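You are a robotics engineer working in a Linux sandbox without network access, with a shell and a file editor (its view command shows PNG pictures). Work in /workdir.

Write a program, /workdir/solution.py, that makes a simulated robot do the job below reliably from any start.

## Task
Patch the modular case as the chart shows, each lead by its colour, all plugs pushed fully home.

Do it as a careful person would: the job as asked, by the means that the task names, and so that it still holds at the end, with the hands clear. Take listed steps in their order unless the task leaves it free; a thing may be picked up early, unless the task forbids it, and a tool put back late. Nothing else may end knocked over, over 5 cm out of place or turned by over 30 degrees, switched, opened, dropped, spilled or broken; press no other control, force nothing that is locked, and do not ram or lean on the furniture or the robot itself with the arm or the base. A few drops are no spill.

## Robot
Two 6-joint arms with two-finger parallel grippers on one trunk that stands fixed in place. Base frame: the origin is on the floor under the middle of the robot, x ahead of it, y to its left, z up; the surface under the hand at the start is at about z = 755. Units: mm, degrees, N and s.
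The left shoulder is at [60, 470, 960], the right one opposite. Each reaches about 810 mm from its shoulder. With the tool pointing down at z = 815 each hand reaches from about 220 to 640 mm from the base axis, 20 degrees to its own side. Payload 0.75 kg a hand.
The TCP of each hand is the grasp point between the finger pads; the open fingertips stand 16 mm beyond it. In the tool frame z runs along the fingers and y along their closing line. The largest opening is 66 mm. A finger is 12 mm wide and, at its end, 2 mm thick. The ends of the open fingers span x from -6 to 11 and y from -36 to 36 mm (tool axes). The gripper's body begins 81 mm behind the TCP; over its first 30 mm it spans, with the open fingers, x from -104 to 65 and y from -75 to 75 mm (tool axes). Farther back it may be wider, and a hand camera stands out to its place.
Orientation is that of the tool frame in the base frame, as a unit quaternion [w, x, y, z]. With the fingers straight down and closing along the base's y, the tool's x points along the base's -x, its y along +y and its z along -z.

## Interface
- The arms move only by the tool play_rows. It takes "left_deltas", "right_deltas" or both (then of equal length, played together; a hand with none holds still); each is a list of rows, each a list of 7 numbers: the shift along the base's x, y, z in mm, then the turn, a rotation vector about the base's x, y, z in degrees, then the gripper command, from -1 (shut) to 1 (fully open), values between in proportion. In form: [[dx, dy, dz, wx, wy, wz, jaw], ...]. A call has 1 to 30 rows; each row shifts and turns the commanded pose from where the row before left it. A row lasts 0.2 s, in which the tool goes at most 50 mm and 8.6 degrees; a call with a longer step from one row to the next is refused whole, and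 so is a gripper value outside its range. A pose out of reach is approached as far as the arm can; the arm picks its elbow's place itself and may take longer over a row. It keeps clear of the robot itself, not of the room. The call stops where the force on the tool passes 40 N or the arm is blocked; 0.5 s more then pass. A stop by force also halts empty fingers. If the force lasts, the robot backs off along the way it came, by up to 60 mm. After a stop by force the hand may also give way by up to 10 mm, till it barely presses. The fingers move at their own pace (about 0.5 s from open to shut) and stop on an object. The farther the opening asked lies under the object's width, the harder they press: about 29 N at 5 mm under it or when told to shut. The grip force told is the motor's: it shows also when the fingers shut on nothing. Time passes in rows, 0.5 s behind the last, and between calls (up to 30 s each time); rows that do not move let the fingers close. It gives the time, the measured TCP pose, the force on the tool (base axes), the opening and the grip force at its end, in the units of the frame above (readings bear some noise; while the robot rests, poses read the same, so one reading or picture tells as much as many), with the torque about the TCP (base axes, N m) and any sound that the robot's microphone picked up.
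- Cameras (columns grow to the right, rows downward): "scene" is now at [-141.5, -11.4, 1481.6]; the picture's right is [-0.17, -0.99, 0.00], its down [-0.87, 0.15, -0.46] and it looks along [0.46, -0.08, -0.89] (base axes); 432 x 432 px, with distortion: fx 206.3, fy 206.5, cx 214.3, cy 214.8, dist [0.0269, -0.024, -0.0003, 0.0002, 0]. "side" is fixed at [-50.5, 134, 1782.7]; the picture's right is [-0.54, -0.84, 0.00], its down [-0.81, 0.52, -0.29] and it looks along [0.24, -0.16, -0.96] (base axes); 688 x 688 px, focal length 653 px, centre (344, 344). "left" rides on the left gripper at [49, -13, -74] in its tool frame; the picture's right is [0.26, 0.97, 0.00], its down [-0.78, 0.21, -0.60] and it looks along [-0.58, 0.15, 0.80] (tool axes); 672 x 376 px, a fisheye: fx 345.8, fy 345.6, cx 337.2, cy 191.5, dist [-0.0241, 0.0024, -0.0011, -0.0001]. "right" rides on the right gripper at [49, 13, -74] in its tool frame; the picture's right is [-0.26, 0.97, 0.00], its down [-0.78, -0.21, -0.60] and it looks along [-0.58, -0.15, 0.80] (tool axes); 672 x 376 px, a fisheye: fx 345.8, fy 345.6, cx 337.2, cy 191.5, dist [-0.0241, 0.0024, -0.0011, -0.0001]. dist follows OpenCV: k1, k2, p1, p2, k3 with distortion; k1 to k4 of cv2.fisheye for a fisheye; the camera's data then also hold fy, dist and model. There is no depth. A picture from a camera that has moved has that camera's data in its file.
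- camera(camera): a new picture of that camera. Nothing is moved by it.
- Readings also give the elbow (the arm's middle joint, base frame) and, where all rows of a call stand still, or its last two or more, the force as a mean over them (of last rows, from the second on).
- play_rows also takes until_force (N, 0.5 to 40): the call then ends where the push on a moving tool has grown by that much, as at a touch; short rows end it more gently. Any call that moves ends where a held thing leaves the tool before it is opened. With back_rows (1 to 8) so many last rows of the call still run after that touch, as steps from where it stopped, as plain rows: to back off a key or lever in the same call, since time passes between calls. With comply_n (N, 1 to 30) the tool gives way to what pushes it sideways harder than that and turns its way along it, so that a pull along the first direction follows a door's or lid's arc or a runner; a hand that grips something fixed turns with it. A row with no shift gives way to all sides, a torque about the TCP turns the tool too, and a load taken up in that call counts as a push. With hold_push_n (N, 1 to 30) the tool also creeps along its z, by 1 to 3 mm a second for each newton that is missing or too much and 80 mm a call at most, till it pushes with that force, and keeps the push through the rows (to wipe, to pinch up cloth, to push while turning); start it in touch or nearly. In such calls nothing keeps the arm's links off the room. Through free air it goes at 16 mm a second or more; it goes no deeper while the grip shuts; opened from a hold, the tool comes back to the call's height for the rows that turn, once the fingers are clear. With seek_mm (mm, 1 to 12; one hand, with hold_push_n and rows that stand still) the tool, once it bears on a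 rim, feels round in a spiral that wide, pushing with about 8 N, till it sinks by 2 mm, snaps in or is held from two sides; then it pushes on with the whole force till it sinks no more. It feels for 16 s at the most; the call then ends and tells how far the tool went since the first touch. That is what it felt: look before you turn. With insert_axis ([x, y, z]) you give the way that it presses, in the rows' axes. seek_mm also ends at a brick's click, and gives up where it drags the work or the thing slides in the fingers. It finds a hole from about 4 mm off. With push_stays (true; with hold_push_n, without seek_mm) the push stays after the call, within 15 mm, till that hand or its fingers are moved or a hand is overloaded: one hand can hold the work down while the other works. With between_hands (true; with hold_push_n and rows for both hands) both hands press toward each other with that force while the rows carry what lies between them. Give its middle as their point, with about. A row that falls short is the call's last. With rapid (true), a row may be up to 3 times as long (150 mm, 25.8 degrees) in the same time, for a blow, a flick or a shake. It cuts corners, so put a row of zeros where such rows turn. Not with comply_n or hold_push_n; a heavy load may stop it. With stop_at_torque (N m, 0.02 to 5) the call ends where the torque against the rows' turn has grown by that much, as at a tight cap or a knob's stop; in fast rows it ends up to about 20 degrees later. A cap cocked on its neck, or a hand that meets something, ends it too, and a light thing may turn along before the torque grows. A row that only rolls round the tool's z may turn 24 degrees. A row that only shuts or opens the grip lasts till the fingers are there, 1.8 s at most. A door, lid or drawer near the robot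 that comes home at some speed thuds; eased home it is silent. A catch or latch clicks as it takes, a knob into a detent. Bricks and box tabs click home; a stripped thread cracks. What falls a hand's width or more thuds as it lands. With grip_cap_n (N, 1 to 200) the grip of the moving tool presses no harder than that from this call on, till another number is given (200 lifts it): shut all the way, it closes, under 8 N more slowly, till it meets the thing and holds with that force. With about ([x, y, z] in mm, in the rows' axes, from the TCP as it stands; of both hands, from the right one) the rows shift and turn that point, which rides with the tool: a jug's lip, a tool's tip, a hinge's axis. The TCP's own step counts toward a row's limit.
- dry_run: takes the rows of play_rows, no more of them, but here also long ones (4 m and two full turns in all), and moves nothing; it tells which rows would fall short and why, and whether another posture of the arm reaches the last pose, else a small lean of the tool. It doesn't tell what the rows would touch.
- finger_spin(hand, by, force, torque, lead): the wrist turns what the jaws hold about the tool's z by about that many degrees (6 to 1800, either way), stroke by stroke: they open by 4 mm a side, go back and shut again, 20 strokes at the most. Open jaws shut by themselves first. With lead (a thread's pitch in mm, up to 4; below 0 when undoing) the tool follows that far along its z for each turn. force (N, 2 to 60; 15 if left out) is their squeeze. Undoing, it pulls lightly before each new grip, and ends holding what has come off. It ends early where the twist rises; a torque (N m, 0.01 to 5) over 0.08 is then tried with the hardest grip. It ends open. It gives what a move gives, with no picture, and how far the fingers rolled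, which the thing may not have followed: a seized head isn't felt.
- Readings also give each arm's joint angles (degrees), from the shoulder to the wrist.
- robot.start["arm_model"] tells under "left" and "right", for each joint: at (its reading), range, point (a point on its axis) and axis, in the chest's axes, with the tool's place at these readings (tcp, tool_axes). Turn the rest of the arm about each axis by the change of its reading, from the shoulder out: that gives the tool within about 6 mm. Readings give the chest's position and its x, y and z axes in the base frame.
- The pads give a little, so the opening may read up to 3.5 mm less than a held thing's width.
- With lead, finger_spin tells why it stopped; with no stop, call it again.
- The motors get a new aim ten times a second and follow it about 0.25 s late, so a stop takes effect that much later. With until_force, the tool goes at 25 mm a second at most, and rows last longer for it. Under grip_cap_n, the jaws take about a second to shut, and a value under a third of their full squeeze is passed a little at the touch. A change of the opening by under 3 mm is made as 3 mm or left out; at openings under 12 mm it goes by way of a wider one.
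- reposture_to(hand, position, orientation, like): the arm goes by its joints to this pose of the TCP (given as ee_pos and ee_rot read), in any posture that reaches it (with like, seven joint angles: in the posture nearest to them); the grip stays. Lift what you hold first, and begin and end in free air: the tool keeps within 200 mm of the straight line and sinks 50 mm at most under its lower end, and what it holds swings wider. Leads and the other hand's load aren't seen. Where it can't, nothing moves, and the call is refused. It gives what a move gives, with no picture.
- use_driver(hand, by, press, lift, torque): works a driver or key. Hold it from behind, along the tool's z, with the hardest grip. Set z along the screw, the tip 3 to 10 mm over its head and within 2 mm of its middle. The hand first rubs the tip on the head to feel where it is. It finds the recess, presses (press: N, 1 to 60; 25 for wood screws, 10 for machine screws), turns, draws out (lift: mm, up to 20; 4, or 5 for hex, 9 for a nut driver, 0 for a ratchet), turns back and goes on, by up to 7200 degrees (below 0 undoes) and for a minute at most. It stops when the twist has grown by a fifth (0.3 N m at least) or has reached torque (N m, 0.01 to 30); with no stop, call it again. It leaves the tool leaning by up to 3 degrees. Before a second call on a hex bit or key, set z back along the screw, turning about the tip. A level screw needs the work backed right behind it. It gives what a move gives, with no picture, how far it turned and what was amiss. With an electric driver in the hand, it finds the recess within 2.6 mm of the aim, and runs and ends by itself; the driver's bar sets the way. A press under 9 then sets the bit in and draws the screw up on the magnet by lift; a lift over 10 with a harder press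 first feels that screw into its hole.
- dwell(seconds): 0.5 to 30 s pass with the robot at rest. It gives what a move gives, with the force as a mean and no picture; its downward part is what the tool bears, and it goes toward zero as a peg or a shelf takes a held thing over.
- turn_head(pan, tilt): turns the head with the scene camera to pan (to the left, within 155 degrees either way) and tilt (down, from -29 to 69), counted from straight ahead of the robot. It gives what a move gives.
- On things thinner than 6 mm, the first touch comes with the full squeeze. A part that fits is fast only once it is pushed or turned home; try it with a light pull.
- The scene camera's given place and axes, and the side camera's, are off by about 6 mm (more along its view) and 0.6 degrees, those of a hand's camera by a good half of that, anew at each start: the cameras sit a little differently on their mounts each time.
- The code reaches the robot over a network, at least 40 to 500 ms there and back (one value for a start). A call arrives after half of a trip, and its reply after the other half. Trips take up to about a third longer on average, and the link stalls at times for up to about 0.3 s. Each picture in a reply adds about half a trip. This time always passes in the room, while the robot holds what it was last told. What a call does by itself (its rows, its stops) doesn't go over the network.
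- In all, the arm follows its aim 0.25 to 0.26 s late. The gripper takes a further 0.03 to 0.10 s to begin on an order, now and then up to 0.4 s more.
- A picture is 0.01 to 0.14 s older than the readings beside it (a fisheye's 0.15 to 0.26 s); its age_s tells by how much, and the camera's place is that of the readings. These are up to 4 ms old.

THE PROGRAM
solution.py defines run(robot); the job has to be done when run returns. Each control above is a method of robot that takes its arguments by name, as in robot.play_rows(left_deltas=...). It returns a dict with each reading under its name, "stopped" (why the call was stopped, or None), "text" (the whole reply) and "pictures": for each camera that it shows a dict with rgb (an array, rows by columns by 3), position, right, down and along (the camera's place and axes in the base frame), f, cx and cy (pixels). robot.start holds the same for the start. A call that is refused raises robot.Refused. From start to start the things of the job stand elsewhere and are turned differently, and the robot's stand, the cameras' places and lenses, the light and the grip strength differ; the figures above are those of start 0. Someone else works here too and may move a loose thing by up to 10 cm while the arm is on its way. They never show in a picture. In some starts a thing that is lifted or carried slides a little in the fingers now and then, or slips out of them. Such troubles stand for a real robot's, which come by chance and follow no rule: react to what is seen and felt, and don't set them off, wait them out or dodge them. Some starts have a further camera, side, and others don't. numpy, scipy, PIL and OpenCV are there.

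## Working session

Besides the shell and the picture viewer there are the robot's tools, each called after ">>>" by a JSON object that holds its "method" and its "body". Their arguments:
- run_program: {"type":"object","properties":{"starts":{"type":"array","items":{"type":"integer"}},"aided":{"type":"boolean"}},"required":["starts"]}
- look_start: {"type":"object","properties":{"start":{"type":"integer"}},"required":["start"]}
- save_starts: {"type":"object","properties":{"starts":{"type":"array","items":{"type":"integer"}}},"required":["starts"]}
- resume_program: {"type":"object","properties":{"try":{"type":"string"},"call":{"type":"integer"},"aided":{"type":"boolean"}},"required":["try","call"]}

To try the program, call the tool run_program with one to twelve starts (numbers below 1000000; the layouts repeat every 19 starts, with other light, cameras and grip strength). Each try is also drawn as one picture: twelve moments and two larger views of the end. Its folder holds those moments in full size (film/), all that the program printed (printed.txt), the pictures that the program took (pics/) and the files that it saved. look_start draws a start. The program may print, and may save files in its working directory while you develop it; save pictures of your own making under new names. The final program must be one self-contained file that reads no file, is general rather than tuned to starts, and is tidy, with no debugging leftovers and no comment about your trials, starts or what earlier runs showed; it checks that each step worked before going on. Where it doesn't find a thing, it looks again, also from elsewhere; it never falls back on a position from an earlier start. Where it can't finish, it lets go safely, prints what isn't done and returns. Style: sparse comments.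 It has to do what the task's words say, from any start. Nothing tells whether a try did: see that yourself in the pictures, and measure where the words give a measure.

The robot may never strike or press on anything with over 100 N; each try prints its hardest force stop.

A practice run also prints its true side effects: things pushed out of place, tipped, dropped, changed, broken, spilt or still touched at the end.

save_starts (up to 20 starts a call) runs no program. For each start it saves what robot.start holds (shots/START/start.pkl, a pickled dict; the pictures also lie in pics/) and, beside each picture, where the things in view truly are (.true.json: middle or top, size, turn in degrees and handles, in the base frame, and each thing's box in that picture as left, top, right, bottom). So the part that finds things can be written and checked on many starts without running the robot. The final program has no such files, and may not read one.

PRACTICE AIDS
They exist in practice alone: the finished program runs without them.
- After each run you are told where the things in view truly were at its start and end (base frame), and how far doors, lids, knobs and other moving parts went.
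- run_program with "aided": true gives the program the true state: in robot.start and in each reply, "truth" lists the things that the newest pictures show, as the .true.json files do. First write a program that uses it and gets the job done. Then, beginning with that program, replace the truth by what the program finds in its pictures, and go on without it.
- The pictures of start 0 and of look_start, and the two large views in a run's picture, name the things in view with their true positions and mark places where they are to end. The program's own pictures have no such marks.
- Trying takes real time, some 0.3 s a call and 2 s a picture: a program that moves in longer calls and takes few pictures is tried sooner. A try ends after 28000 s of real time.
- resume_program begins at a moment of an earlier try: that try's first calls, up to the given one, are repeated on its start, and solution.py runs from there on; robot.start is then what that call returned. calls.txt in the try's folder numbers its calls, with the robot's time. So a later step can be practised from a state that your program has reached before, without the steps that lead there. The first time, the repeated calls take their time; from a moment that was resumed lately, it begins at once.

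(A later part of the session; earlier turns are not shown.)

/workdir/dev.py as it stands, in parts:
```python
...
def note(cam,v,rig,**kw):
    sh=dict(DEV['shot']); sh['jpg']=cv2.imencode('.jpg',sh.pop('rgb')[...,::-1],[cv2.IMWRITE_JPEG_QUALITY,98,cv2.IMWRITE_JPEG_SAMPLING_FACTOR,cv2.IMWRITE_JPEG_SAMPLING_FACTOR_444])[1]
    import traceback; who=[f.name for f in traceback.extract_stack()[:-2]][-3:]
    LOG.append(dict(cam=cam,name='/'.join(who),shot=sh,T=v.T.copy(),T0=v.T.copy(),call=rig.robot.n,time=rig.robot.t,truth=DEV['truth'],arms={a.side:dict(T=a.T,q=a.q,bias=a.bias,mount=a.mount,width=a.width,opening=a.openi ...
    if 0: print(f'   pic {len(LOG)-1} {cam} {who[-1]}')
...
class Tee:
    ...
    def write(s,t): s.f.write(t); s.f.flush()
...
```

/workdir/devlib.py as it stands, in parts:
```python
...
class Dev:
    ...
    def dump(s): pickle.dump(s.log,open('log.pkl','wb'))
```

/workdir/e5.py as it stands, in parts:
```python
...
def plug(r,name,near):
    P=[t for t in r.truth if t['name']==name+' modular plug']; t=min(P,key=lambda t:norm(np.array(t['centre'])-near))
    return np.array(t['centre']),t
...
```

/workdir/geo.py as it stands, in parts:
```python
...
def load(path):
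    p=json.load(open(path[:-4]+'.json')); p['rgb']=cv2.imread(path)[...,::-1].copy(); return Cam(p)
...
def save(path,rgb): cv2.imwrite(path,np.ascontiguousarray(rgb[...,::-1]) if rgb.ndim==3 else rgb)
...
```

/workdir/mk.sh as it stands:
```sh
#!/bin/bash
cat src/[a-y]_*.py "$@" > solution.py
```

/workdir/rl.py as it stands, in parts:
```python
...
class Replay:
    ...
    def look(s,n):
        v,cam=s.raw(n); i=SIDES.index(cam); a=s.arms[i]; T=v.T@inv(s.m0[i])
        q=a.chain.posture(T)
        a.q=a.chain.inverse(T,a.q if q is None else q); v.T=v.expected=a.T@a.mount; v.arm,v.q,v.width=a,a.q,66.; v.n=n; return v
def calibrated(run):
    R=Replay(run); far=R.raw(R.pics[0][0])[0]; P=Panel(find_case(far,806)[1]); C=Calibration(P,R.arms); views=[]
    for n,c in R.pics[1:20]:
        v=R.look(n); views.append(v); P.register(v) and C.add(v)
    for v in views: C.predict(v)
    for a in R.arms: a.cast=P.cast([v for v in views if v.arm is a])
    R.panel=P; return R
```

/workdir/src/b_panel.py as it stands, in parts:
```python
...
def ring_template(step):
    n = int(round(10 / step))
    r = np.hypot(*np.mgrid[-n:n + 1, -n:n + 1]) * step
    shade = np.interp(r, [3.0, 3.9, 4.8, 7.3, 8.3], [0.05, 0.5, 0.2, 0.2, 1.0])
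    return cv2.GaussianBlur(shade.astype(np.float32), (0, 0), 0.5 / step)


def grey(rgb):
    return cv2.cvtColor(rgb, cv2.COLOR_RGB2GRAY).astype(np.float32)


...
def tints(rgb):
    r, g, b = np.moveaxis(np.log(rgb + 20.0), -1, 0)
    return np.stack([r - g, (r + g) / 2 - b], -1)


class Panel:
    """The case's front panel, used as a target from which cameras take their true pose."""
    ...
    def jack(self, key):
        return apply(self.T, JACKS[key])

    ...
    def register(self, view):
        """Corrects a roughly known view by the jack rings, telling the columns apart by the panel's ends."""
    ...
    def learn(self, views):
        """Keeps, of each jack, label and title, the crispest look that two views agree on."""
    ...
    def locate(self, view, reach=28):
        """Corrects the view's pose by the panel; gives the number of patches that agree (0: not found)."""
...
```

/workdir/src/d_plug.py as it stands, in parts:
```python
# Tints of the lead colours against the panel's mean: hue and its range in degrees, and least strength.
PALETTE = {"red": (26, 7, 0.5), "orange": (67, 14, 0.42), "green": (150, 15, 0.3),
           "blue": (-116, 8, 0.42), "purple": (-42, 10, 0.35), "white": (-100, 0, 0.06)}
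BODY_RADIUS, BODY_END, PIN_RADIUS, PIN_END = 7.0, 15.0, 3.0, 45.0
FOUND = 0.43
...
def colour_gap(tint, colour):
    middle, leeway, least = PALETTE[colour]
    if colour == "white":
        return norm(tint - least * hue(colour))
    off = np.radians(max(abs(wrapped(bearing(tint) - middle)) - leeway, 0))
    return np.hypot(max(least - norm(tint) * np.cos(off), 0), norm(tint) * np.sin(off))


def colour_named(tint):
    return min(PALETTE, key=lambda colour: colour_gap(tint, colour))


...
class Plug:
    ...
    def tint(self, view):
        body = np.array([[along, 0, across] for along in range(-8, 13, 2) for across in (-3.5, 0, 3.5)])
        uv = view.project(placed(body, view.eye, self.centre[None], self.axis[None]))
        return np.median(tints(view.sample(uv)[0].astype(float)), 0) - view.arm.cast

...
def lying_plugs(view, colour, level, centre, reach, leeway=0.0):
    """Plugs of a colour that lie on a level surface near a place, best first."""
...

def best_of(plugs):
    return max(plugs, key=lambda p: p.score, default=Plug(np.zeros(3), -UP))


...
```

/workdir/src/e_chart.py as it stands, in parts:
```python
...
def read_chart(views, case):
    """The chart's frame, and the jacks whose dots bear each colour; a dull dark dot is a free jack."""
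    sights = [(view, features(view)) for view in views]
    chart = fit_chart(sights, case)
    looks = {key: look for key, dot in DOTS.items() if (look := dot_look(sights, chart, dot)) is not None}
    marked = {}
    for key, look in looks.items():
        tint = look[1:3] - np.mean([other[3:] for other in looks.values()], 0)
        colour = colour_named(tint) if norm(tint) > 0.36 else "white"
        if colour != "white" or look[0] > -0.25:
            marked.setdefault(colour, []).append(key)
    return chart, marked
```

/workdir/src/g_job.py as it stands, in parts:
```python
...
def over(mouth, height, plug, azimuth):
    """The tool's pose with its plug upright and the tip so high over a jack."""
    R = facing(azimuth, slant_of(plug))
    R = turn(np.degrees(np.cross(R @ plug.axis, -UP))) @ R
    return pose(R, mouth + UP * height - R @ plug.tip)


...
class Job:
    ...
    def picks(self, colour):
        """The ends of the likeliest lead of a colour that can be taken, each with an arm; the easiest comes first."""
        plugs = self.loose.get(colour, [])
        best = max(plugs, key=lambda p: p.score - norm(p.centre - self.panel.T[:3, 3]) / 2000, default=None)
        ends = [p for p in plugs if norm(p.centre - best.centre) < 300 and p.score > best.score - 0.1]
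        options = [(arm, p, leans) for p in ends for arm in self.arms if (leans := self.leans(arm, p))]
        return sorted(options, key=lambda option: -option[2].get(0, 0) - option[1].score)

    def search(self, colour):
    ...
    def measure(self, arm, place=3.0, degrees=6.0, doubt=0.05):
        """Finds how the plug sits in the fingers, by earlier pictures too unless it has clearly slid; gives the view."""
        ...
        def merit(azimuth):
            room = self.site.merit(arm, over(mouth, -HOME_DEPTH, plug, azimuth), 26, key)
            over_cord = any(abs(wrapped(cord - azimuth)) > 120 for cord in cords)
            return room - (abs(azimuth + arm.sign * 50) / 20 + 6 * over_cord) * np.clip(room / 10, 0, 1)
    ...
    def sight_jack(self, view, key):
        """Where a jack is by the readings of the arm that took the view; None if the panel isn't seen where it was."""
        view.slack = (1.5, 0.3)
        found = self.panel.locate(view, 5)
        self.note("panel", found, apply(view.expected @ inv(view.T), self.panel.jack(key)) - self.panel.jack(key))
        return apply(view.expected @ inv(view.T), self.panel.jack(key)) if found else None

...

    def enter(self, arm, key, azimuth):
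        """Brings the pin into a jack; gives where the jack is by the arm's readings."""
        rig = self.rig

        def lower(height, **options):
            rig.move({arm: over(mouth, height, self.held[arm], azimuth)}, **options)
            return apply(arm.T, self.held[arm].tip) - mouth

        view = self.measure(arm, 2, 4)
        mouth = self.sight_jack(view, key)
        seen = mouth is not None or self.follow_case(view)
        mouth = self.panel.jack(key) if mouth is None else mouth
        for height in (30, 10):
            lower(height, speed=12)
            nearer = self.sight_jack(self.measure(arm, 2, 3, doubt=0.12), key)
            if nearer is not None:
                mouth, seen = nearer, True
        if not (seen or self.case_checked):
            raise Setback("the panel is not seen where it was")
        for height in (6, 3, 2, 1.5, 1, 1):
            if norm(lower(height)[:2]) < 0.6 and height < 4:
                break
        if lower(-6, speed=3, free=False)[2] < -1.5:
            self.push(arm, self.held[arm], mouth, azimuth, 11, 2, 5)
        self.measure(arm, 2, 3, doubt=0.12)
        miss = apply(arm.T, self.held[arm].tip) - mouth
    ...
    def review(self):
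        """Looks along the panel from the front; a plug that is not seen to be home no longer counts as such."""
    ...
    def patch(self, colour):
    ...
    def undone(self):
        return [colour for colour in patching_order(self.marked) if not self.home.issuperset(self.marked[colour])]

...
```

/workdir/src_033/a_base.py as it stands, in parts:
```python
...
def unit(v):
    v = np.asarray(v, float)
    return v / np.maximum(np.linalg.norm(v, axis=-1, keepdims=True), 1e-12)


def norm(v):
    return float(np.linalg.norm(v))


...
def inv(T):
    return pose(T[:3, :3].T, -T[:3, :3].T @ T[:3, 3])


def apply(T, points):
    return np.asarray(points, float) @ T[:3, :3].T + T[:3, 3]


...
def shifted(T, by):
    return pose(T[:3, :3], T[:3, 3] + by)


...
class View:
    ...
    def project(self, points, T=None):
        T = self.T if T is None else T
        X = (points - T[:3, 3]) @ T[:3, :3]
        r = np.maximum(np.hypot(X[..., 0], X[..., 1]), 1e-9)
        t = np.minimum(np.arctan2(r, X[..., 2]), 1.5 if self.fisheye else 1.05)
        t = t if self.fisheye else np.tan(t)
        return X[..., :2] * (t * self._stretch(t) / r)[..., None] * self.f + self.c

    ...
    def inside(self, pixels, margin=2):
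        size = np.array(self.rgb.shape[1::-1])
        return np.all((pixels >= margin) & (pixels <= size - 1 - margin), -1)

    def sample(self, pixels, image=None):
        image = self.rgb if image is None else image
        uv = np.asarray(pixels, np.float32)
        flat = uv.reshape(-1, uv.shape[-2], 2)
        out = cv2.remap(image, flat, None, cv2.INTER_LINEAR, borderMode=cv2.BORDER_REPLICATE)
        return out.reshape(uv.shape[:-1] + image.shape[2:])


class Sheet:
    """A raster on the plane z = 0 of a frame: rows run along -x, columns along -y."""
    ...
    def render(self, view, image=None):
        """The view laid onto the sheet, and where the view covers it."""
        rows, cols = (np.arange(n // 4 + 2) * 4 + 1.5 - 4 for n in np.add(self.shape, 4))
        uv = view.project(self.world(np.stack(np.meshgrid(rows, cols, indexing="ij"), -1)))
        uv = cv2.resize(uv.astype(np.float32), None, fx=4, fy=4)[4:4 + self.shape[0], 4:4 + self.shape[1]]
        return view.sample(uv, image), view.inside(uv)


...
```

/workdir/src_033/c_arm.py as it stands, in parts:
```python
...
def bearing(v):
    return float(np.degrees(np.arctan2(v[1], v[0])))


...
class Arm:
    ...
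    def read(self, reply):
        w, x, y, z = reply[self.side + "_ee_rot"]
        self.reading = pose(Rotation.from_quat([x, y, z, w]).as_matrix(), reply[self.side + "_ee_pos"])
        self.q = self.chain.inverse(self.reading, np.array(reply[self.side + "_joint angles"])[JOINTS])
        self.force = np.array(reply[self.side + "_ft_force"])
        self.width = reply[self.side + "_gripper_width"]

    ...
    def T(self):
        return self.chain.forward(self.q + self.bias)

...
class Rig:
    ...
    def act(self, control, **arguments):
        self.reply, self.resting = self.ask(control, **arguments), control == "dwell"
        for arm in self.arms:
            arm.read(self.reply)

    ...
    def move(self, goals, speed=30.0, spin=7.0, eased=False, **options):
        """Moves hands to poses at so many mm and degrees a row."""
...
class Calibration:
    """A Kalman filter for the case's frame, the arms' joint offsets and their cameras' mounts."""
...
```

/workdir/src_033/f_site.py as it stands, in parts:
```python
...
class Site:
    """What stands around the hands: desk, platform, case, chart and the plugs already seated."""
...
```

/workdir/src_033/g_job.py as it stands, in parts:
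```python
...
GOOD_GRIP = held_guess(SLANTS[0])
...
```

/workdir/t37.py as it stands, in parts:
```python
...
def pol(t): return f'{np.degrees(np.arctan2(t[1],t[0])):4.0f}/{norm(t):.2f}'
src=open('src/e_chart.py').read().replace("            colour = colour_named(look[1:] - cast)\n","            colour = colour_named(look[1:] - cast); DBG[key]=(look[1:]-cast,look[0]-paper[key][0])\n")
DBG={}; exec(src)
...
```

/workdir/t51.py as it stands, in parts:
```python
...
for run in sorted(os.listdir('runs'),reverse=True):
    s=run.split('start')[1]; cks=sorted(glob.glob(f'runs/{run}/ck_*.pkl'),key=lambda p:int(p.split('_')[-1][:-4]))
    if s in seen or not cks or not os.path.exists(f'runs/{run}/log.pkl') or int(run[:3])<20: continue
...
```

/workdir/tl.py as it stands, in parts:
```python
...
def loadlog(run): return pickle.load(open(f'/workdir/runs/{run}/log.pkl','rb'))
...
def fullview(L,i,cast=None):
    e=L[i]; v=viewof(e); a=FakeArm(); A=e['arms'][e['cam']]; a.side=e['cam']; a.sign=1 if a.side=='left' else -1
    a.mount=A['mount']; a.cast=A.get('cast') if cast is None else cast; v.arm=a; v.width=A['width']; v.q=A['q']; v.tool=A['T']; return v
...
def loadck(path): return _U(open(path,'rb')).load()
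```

View /workdir/v/a.png

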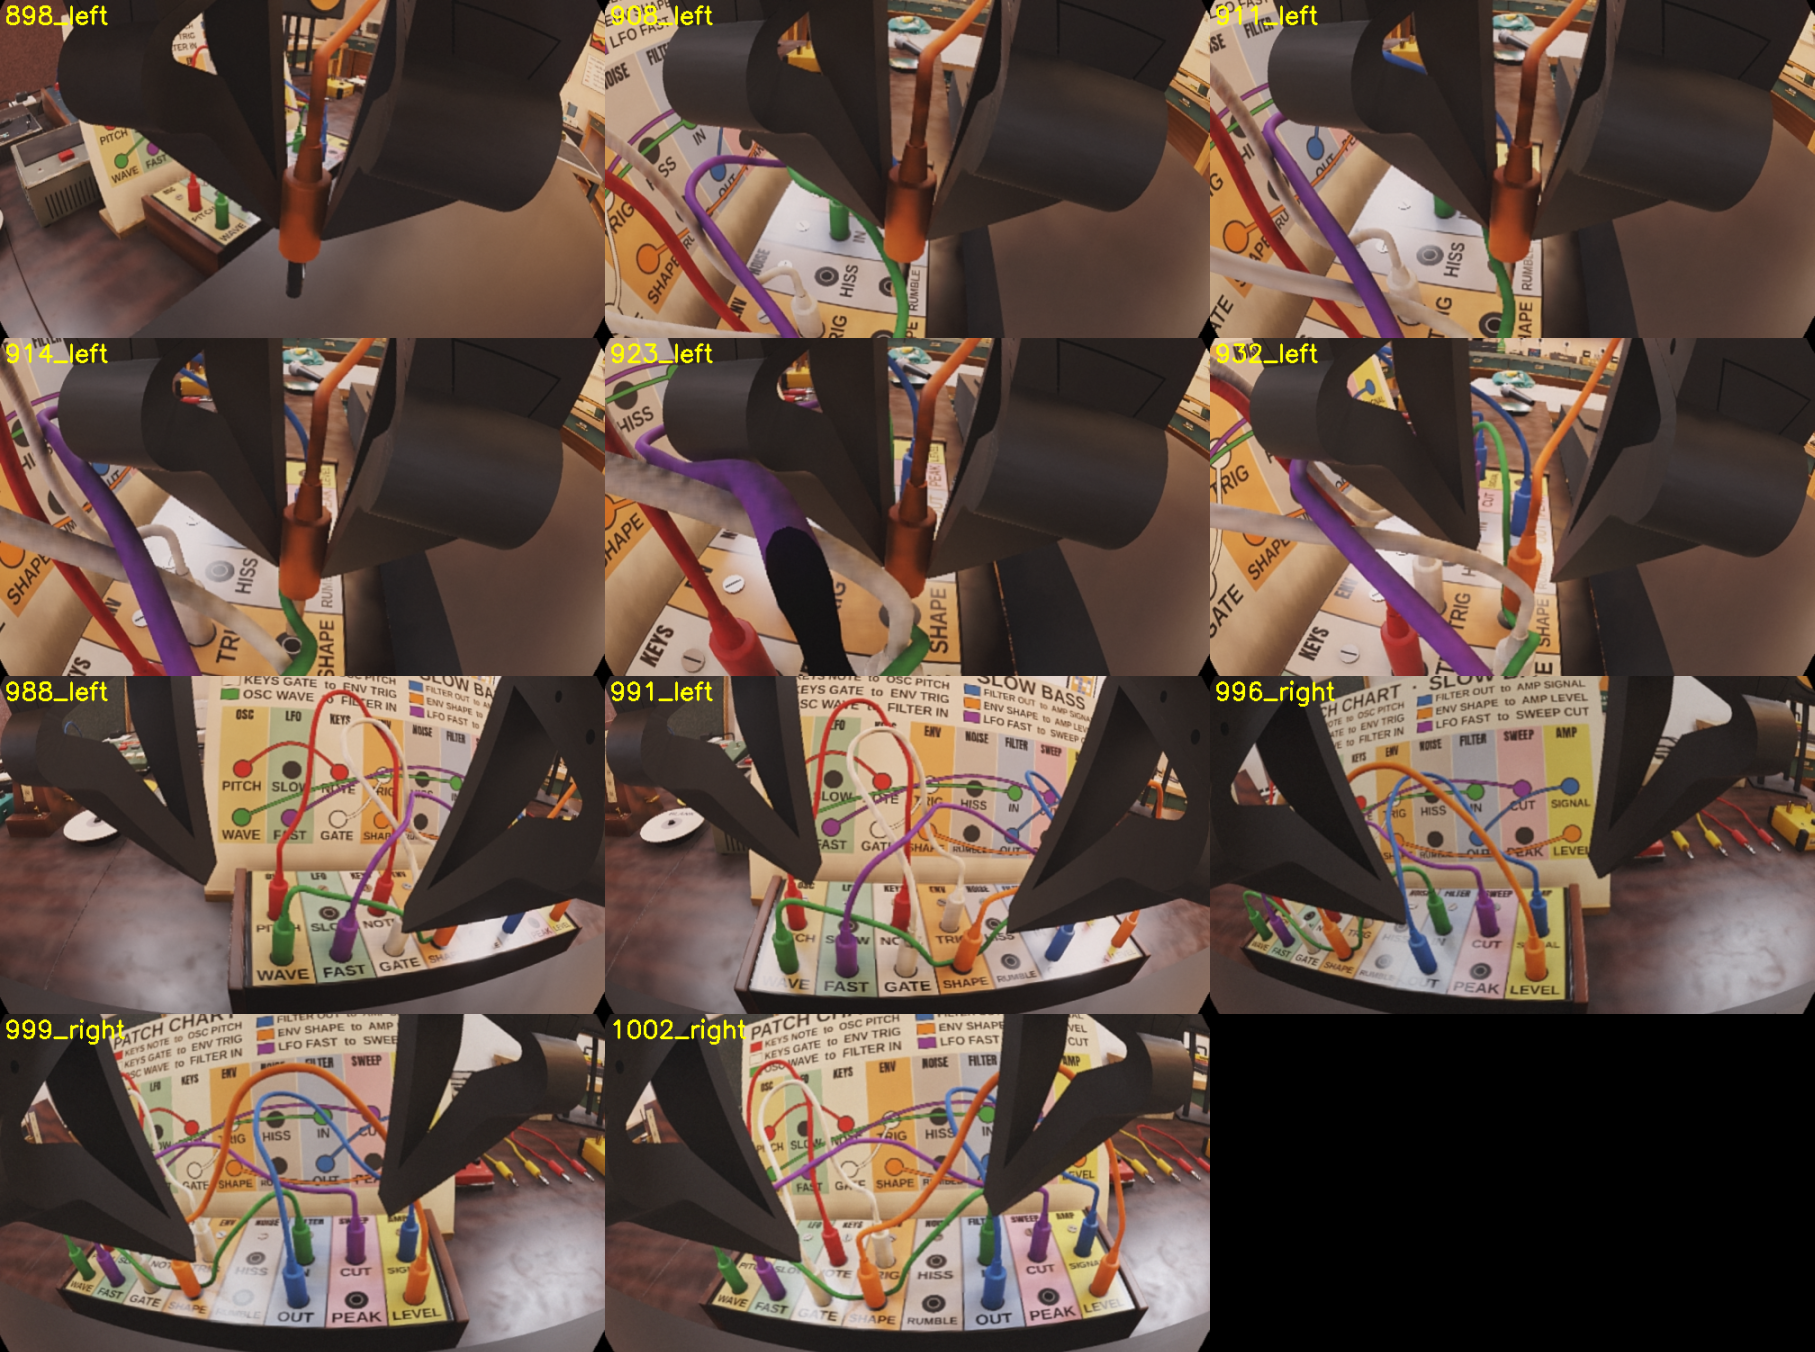

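```bash
cd /workdir && cat > t69.py <<'EOF'
exec(open('rl.py').read())
import re as RE
def ringscore(P,v,key):
    sh=Sheet(shifted(P.T,P.jack(key)-P.T[:3,3]),(-12,12),(-12,12),0.5); rgb,seen=sh.render(v)
    return cv2.matchTemplate(grey(rgb),ring_template(.5),cv2.TM_CCOEFF_NORMED).max(),rgb
out=[]
for run in sorted(os.listdir('runs')):
    if not 22<=int(run[:3])<=24: continue
    L=loadlog(run); cks=sorted(glob.glob(f'runs/{run}/ck_*.pkl'),key=lambda p:int(p.split('_')[-1][:-4])); j=loadck(cks[0]); P=j.panel
    for l in open(f'runs/{run}/out.txt'):
        m=RE.search(r' p(\d+) insert (\w+) \((\d), (\d)\)',l)
        if m:
            i=int(m[1]); key=(int(m[3]),int(m[4])); r=[]
            for k in (1,2,3):
                if i+k>=len(L): break
                v=fullview(L,i+k); v.expected=v.T; v.slack=(1.5,.3); P.locate(v,5); r.append(ringscore(P,v,key))
            if len(r)==3: out.append((run,key,r))
R=calibrated('033_start2098'); P=R.panel; vs=[R.look(n) for n,c in R.pics[1:20]]; P.learn([v for v in vs if P.register(v)]); r=[]
for n in (908,911,914):
    v=R.look(n); v.slack=(1.5,.3); print(P.locate(v,5)); r.append(ringscore(P,v,(0,3)))
out.append(('2098',(0,3),r)); pickle.dump(out,open('rings.pkl','wb'))
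A=np.array([[x[0] for x in o[2]] for o in out]); print(len(A),np.percentile(A,[0,5,10,25,50,90],axis=0).T,np.percentile(A.max(1),[0,2,5,10,25,50,90]),A[-1])
ims=[]
for k in list(np.argsort(A.max(1))[:47])+[len(A)-1]:
    im=cv2.resize(np.hstack([x[1] for x in out[k][2]]),None,fx=2,fy=2); im=np.pad(im,((16,2),(2,2),(0,0))); cv2.putText(im,f'{out[k][0][-9:]} {out[k][1]} {A[k].max():.2f}',(2,12),0,.45,(255,255,0),1); ims.append(im)
save('v/a.png',np.vstack([np.hstack(ims[i:i+6]) for i in range(0,48,6)]))
v=R.look(996); 
for c in ('orange','red'):
  for p in lying_plugs(v,c,755,apply(P.T,[330,-330,0]),200,0.1): t=p.tint(v); print(c,round(p.score,2),apply(inv(P.T),p.centre),round(bearing(t)),round(norm(t),2))
EOF
time python3 t69.py; grep -h " review " runs/02[2-4]*/out.txt | cut -d' ' -f5- | head -30
```

```text
{(0, 0): (0.6, np.float64(31.6)), (0, 1): (0.62, np.float64(32.2)), (0, 2): (0.5, np.float64(31.4)), (0, 3): (0.62, np.float64(32.1)), (0, 5): (0.59, np.float64(31.2)), (0, 7): (0.61, np.float64(32.1)), (1, 0): (0.54, np.float64(30.6)), (1, 2): (0.64, np.float64(30.7)), (1, 3): (0.5, np.float64(31.6)), (1, 5): (0.56, np.float64(30.7)), (1, 6): (0.6, np.float64(31.3)), (1, 7): (0.56, np.float64(31.2))}
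{(0, 0): (0.6, np.float64(31.6)), (0, 1): (0.61, np.float64(31.8)), (0, 2): (0.48, np.float64(29.3)), (0, 3): (0.55, np.float64(31.6)), (0, 5): (0.52, np.float64(31.2)), (0, 7): (0.55, np.float64(31.6)), (1, 0): (0.59, np.float64(30.7)), (1, 2): (0.62, np.float64(30.8)), (1, 3): (0.47, np.float64(29.4)), (1, 5): (0.53, np.float64(30.7)), (1, 6): (0.54, np.float64(31.0)), (1, 7): (0.55, np.float64(31.0))}
{(0, 0): (0.6, np.float64(31.3)), (0, 1): (0.58, np.float64(31.7)), (0, 2): (0.51, np.float64(31.7)), (0, 3): (0.61, np.float64(31.7)), (0, 5): (0.62, np.float64(30.9)), (0, 7): (0.62, np.float64(31.6)), (1, 0): (0.53, np.float64(30.6)), (1, 2): (0.64, np.float64(30.7)), (1, 3): (0.49, np.float64(31.3)), (1, 5): (0.57, np.float64(29.8)), (1, 6): (0.6, np.float64(31.4)), (1, 7): (0.58, np.float64(30.9))}
{(0, 0): (0.6, np.float64(31.6)), (0, 1): (0.61, np.float64(32.0)), (0, 2): (0.51, np.float64(32.0)), (0, 3): (0.62, np.float64(29.1)), (0, 5): (0.6, np.float64(31.9)), (0, 7): (0.62, np.float64(31.9)), (1, 0): (0.57, np.float64(31.4)), (1, 2): (0.63, np.float64(30.1)), (1, 3): (0.5, np.float64(31.7)), (1, 5): (0.58, np.float64(30.6)), (1, 6): (0.6, np.float64(31.4)), (1, 7): (0.58, np.float64(31.3))}
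{(0, 0): (0.58, np.float64(31.6)), (0, 1): (0.59, np.float64(31.6)), (0, 2): (0.52, np.float64(31.4)), (0, 3): (0.59, np.float64(31.9)), (0, 5): (0.55, np.float64(31.2)), (0, 7): (0.57, np.float64(31.4)), (1, 0): (0.64, np.float64(30.9)), (1, 2): (0.59, np.float64(30.7)), (1, 3): (0.48, np.float64(29.2)), (1, 5): (0.54, np.float64(30.7)), (1, 6): (0.56, np.float64(31.0)), (1, 7): (0.54, np.float64(30.4))}
{(0, 0): (0.59, np.float64(31.4)), (0, 1): (0.59, np.float64(31.5)), (0, 2): (0.53, np.float64(31.5)), (1, 0): (0.52, np.float64(30.6)), (1, 2): (0.55, np.float64(30.4)), (1, 3): (0.5, np.float64(31.5)), (1, 5): (0.58, np.float64(31.2)), (1, 6): (0.59, np.float64(31.2))}
F0:0.57/31 F1:0.56/31 F2:0.50/31 F3:0.58/31 F5:0.58/31 F7:0.60/32 B0:0.50/31 B2:0.58/31 B3:0.48/31 B5:0.56/30 B6:0.59/31 B7:0.56/31
F0:0.60/32 F1:0.62/32 F2:0.50/32 F3:0.63/32 F5:0.58/32 F7:0.60/32 B0:0.56/31 B2:0.61/31 B3:0.52/31 B5:0.59/31 B6:0.59/31 B7:0.60/31
F0:0.58/31 F1:0.56/31 F2:0.53/32 F3:0.55/31 F5:0.56/31 F7:0.57/32 B0:0.49/31 B2:0.62/31 B3:0.50/29 B5:0.54/31 B6:0.57/31 B7:0.56/31
F0:0.57/31 F1:0.57/32 F2:0.56/29 F3:0.53/31 F5:0.53/31 F7:0.53/32 B0:0.60/31 B2:0.61/31 B3:0.57/29 B5:0.56/31 B6:0.52/31 B7:0.55/31
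F0:0.61/31 F1:0.60/31 F2:0.56/32 F3:0.59/32 F5:0.62/31 F7:0.57/32 B0:0.53/31 B2:0.62/31 B3:0.54/29 B5:0.59/31 B6:0.60/31 B7:0.57/31
F0:0.58/31 F1:0.58/32 F2:0.49/32 F3:0.58/32 F5:0.59/32 F7:0.59/32 B0:0.52/31 B2:0.62/31 B3:0.51/29 B5:0.60/31 B6:0.59/31 B7:0.59/31
F0:0.58/31 F1:0.57/32 F2:0.51/32 F3:0.59/32 F5:0.57/29 F7:0.58/32 B0:0.51/31 B2:0.62/30 B3:0.46/29 B5:0.58/31 B6:0.59/31 B7:0.57/31
F0:0.56/31 F1:0.57/32 F2:0.45/32 F3:0.56/32 F5:0.54/31 F7:0.56/32 B0:0.52/31 B2:0.58/30 B3:0.45/31 B5:0.53/31 B6:0.57/31 B7:0.55/31
F0:0.56/32 F1:0.58/32 F2:0.49/32 F3:0.59/31 F5:0.53/31 F7:0.54/31 B3:0.43/31 B5:0.50/30 B6:0.54/31 B7:0.32/14
F1:0.61/32 F2:0.54/32 F5:0.58/32 B0:0.62/31 B2:0.60/31 B3:0.56/29 B6:0.59/31 B7:0.59/31
F0:0.59/31 F1:0.60/31 F2:0.52/32 F3:0.61/28 F5:0.60/31 F7:0.62/32 B0:0.53/28 B2:0.66/30 B3:0.47/32 B5:0.57/30 B6:0.62/31 B7:0.61/31
F0:0.58/32 F1:0.59/31 F2:0.50/32 F3:0.56/32 F5:0.57/30 F7:0.56/32 B0:0.51/31 B2:0.63/31 B3:0.50/29 B5:0.57/31 B6:0.59/31 B7:0.58/31Traceback (most recent call last):
  File "/workdir/t69.py", line 9, in <module>
    L=loadlog(run); cks=sorted(glob.glob(f'runs/{run}/ck_*.pkl'),key=lambda p:int(p.split('_')[-1][:-4])); j=loadck(cks[0]); P=j.panel
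  File "<string>", line 10, in loadlog
FileNotFoundError: [Errno 2] No such file or directory: '/workdir/runs/022_start7/log.pkl'

real	0m21.199s
user	0m21.793s
sys	0m0.501s
```

View /workdir/v/a.png

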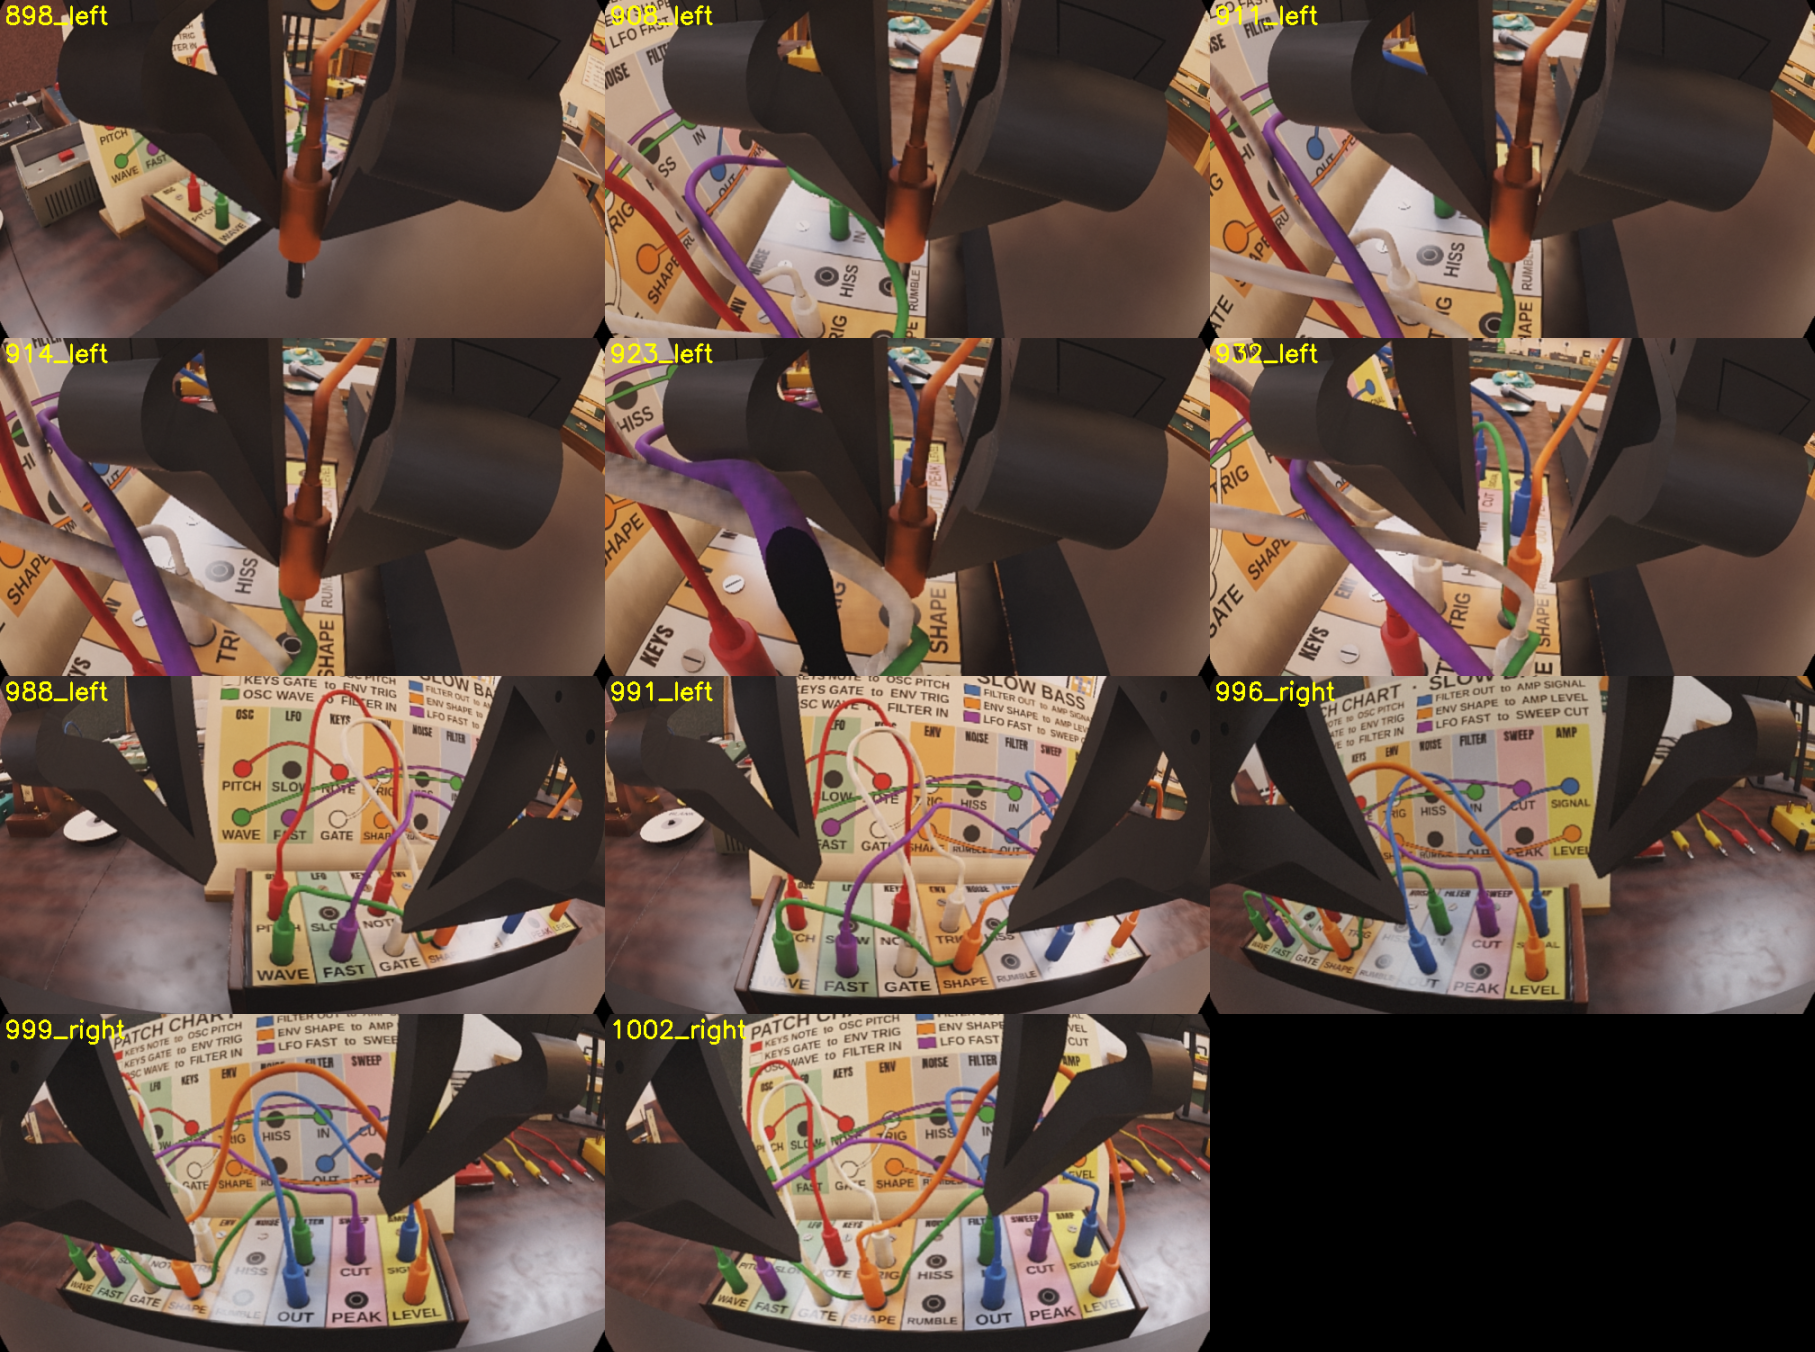

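```bash
cd /workdir && sed -i "s/if not 22<=int(run\[:3\])<=24: continue/if not 22<=int(run[:3])<=24 or not os.path.exists(f'runs\/{run}\/log.pkl'): continue/" t69.py && rm v/a.png; time python3 t69.py
```

```text
7
0
0
195 [[-0.3  -0.24 -0.15 -0.02  0.19  0.66]
 [-0.2   0.13  0.48  0.63  0.7   0.95]
 [-0.15  0.05  0.21  0.66  0.9   0.93]] [-0.02  0.32  0.5   0.55  0.71  0.91  0.95] [0.65 0.67 0.6 ]
orange 0.47 [ 230.04 -406.05  -44.93] 76 0.84
orange 0.47 [ 245.14 -408.73  -45.48] 84 0.92
orange 0.45 [ 228.97 -345.82  -45.22] 76 0.83
red 0.49 [ 229.79 -522.25  -44.99] 22 0.88
red 0.48 [ 230.8  -462.47  -44.92] 23 0.91
real	1m10.497s
user	1m9.381s
sys	0m2.126s
```

View /workdir/v/a.png

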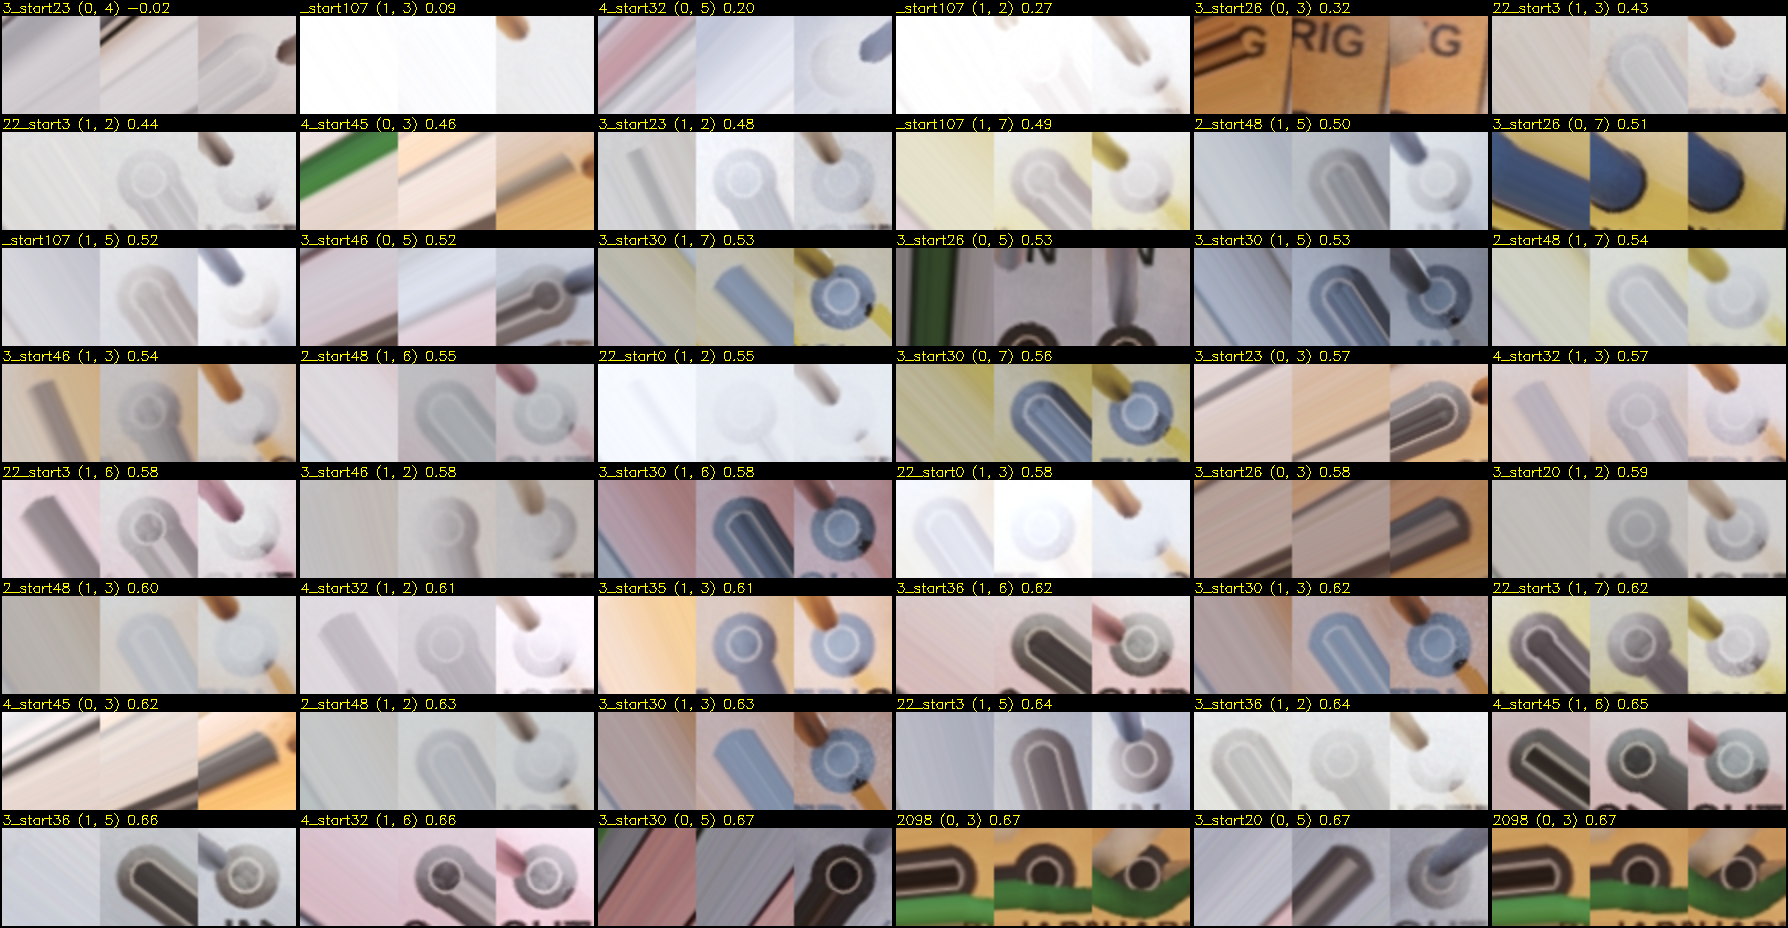

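```bash
cd /workdir && python3 - <<'EOF'
p='src/d_plug.py'; s=open(p).read()
a=s.index('PALETTE = {'); b=s.index('BODY_RADIUS, BODY_END')
s=s[:a]+'''PALETTE = {"red": (26, 7, 0.5), "orange": (62, 10, 0.42), "yellow": (84, 8, 0.76), "green": (150, 15, 0.3),
           "blue": (-116, 8, 0.42), "purple": (-42, 10, 0.35), "white": (-100, 0, 0.06)}
'''+s[b:]
s=s.replace('''def best_of(plugs):''','''def crossed(view, jack, colours):
    """Whether a cord of one of these colours is seen across a jack."""
    pixels = view.project(jack + [[x, y, 0] for x in range(-7, 8) for y in range(-7, 8) if np.hypot(x, y) < 7])
    seen = tints(view.sample(pixels[None])[0][view.inside(pixels)].astype(float)) - view.arm.cast
    return any(sum(colour_gap(tint, colour) < 0.02 for tint in seen) > 10 for colour in set(colours) - {"white"})


def best_of(plugs):''')
open(p,'w').write(s)
p='src/e_chart.py'; s=open(p).read()
s=s.replace('colour_named(tint) if norm','colour_named(0.6 * unit(tint)) if norm')
open(p,'w').write(s)
p='src/g_job.py'; s=open(p).read()
s=s.replace('''        plugs = self.loose.get(colour, [])
        best = max(plugs, key=lambda p: p.score - norm(p.centre - self.panel.T[:3, 3]) / 2000, default=None)
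        ends = [p for p in plugs if norm(p.centre - best.centre) < 300 and p.score > best.score - 0.1]
''','''        def merit(plug):
            return plug.score - max(norm(plug.centre - self.panel.T[:3, 3]) - 330, 0) / 600

        plugs = [plug for plug in self.loose.get(colour, []) if merit(plug) > 0.37]
        best = max(plugs, key=merit, default=None)
        ends = [p for p in plugs if norm(p.centre - best.centre) < 300 and merit(p) > merit(best) - 0.1]
''')
a=s.index('        for height in (30, 10):'); b=s.index('        if not (seen or self.case_checked):')
s=s[:a]+'''        for height, sweep in ((30, 0), (10, 16), (10, 24), (10, 0)):
            lower(height, speed=12)
            view = self.measure(arm, 2, 3, doubt=0.12)
            if (nearer := self.sight_jack(view, key)) is not None:
                mouth, seen = nearer, True
            if sweep:
                if not crossed(view, self.panel.jack(key), self.site.seated.values()):
                    break
                self.brush_aside(arm, mouth, azimuth, sweep)
'''+s[b:]
s=s.replace('''    def enter(self, arm, key, azimuth):''','''    def brush_aside(self, arm, mouth, azimuth, sweep):
        """Pushes cords off a jack with the pin, so that the plug's body won't pinch them."""
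        self.note("brush", sweep)
        for off, height in ((0, 5), (0, 3), (sweep, 3), (-sweep, 3), (0, 4)):
            self.rig.move({arm: over(mouth + off * self.panel.T[:3, 0], height, self.held[arm], azimuth)}, speed=5)

    def enter(self, arm, key, azimuth):''')
open(p,'w').write(s)
EOF
grep -n "100[6-9]\.\|101[01]\." runs/033_start2098/calls.txt; cat e22.py; cat > mkck.py <<'EOF'
exec(open('rl.py').read())
R=calibrated('033_start2098'); P=R.panel; vs=[R.look(n) for n,c in R.pics[1:20]]; P.learn([v for v in vs if P.register(v)])
vs=[R.look(n) for n,c in R.pics[1:20]]; chart,marked=read_chart(vs,P.T); print(marked)
pickle.dump(dict(T=P.T,patches=P.patches,chart=chart,marked=marked,arms=[(a.bias,a.mount,a.cast) for a in R.arms],start=R.start),open('st2098.pkl','wb'))
for n in (911,914): v=R.look(n); print(crossed(v,P.jack((0,3)),['green']))
EOF
python3 mkck.py
```

```text
838:838 1007.4 s play_rows
839:839 1008.6 s dwell
840:840 1008.7 s camera
841:841 1009.1 s camera
842:842 1009.8 s dry_run
843:843 1009.9 s dry_run
844:844 1010.0 s dry_run
845:845 1010.2 s dry_run
846:846 1010.3 s dry_run
847:847 1010.4 s dry_run
848:848 1010.5 s dry_run
RESUME=['/workdir/runs/026_start29/ck_159.pkl','/workdir/runs/026_start22/ck_153.pkl']
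def main(j):
    DEV['colour']=j.colour; DEV['limit']=520
    j.recover(); j.patch(j.colour)
    print('UNDONE',j.undone())
{'green': [(0, 0), (1, 5)], 'purple': [(0, 1), (1, 6)], 'white': [(0, 2), (1, 3)], 'orange': [(0, 3), (0, 7)], 'blue': [(0, 5), (1, 7)], 'red': [(1, 0), (1, 2)]}
True
True
```

```bash
cd /workdir && cat > e24.py <<'EOF'
_Job=Job
def Job(spy):
    S=pickle.load(open('/workdir/st2098.pkl','rb')); spy.start=S['start']; j=_Job(spy); rig=j.rig
    j.panel=Panel(S['T']); j.panel.patches=S['patches']; j.site=Site(j.panel); j.site.chart=S['chart']; j.marked=S['marked']
    rig.act('dwell',seconds=.5)
    for a,(bias,mount,cast) in zip(j.arms,S['arms']): a.bias,a.mount,a.cast,a.aim,a.opening=bias,mount,cast,a.q.copy(),0; j.held[a]=GOOD_GRIP; j.sights[a]=[]
    j.calibration=Calibration(j.panel,j.arms); j.calibration.x[6:12]=j.arms[0].bias; j.calibration.x[18:24]=j.arms[1].bias; j.calibration.P*=.01
    j.site.seated={k:c for c in j.marked for k in j.marked[c] if c!='orange'}; j.home=set(j.site.seated); j.snapped=set(j.home); return j
def checkpoint(j): pass
def main(j):
    DEV['colour']='orange'; DEV['limit']=1500
    for a in j.arms: j.measure(a,4,8)
    j.patch('orange'); j.review()
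    print('UNDONE',j.undone())
EOF
./mk.sh dev.py e24.py
```

```text
(no output)
```

>>> {"method": "resume_program", "body": {"try": "033_start2098", "call": 841, "aided": true}}

```text
start 2098: the program ran to its end; ended at 1195 s after 166 calls; force stops 1, the hardest at 40 N; side effects: none; picture: runs/040_start2098/film.png
truly, at the start (base frame, mm): red modular lead middle [237.0, 187.0, 758.0]; red modular plug middle [216.0, 81.0, 762.0], turned 52.0 degrees; red modular plug middle [252.0, 80.0, 762.0], turned 170.0 degrees; white modular lead middle [213.0, -485.0, 758.0]; white modular plug middle [204.0, -377.0, 762.0], turned 151.0 degrees; white modular plug middle [240.0, -380.0, 762.0], turned 22.0 degrees; green modular lead middle [294.0, 225.0, 758.0]; green modular plug middle [295.0, 117.0, 762.0], turned 22.0 degrees; green modular plug middle [330.0, 123.0, 762.0], turned 176.0 degrees; blue modular lead middle [311.0, -498.0, 758.0]; blue modular plug middle [286.0, -393.0, 762.0], turned 165.0 degrees; blue modular plug middle [322.0, -391.0, 762.0], turned 24.0 degrees; orange modular lead middle [384.0, 215.0, 758.0]; orange modular plug middle [366.0, 109.0, 762.0], turned 12.0 degrees; orange modular plug middle [402.0, 108.0, 762.0], turned 173.0 degrees; purple modular lead middle [384.0, -517.0, 758.0]
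truly, at the end (base frame, mm): red modular lead middle [300.0, -54.0, 911.0]; red modular plug middle [279.0, -90.0, 812.0], turned -82.0 degrees; red modular plug middle [279.0, -10.0, 812.0], turned 122.0 degrees; white modular lead middle [284.0, -85.0, 901.0]; white modular plug middle [237.0, -90.0, 812.0], turned -155.0 degrees; white modular plug middle [279.0, -130.0, 812.0], turned 61.0 degrees; green modular lead middle [240.0, -118.0, 864.0]; green modular plug middle [278.0, -210.0, 813.0], turned -24.0 degrees; green modular plug middle [237.0, -10.0, 812.0], turned 136.0 degrees; blue modular lead middle [292.0, -224.0, 892.0]; blue modular plug middle [278.0, -290.0, 812.0], turned 77.0 degrees; blue modular plug middle [236.0, -210.0, 812.0], turned -18.0 degrees; orange modular lead middle [233.0, -215.0, 907.0]; orange modular plug middle [236.0, -290.0, 814.0], turned -69.0 degrees; orange modular plug middle [237.0, -130.0, 812.0], turned 74.0 degrees; purple modular lead middle [280.0, -141.0, 876.0]
ok sim 1195.4 wall 497
```

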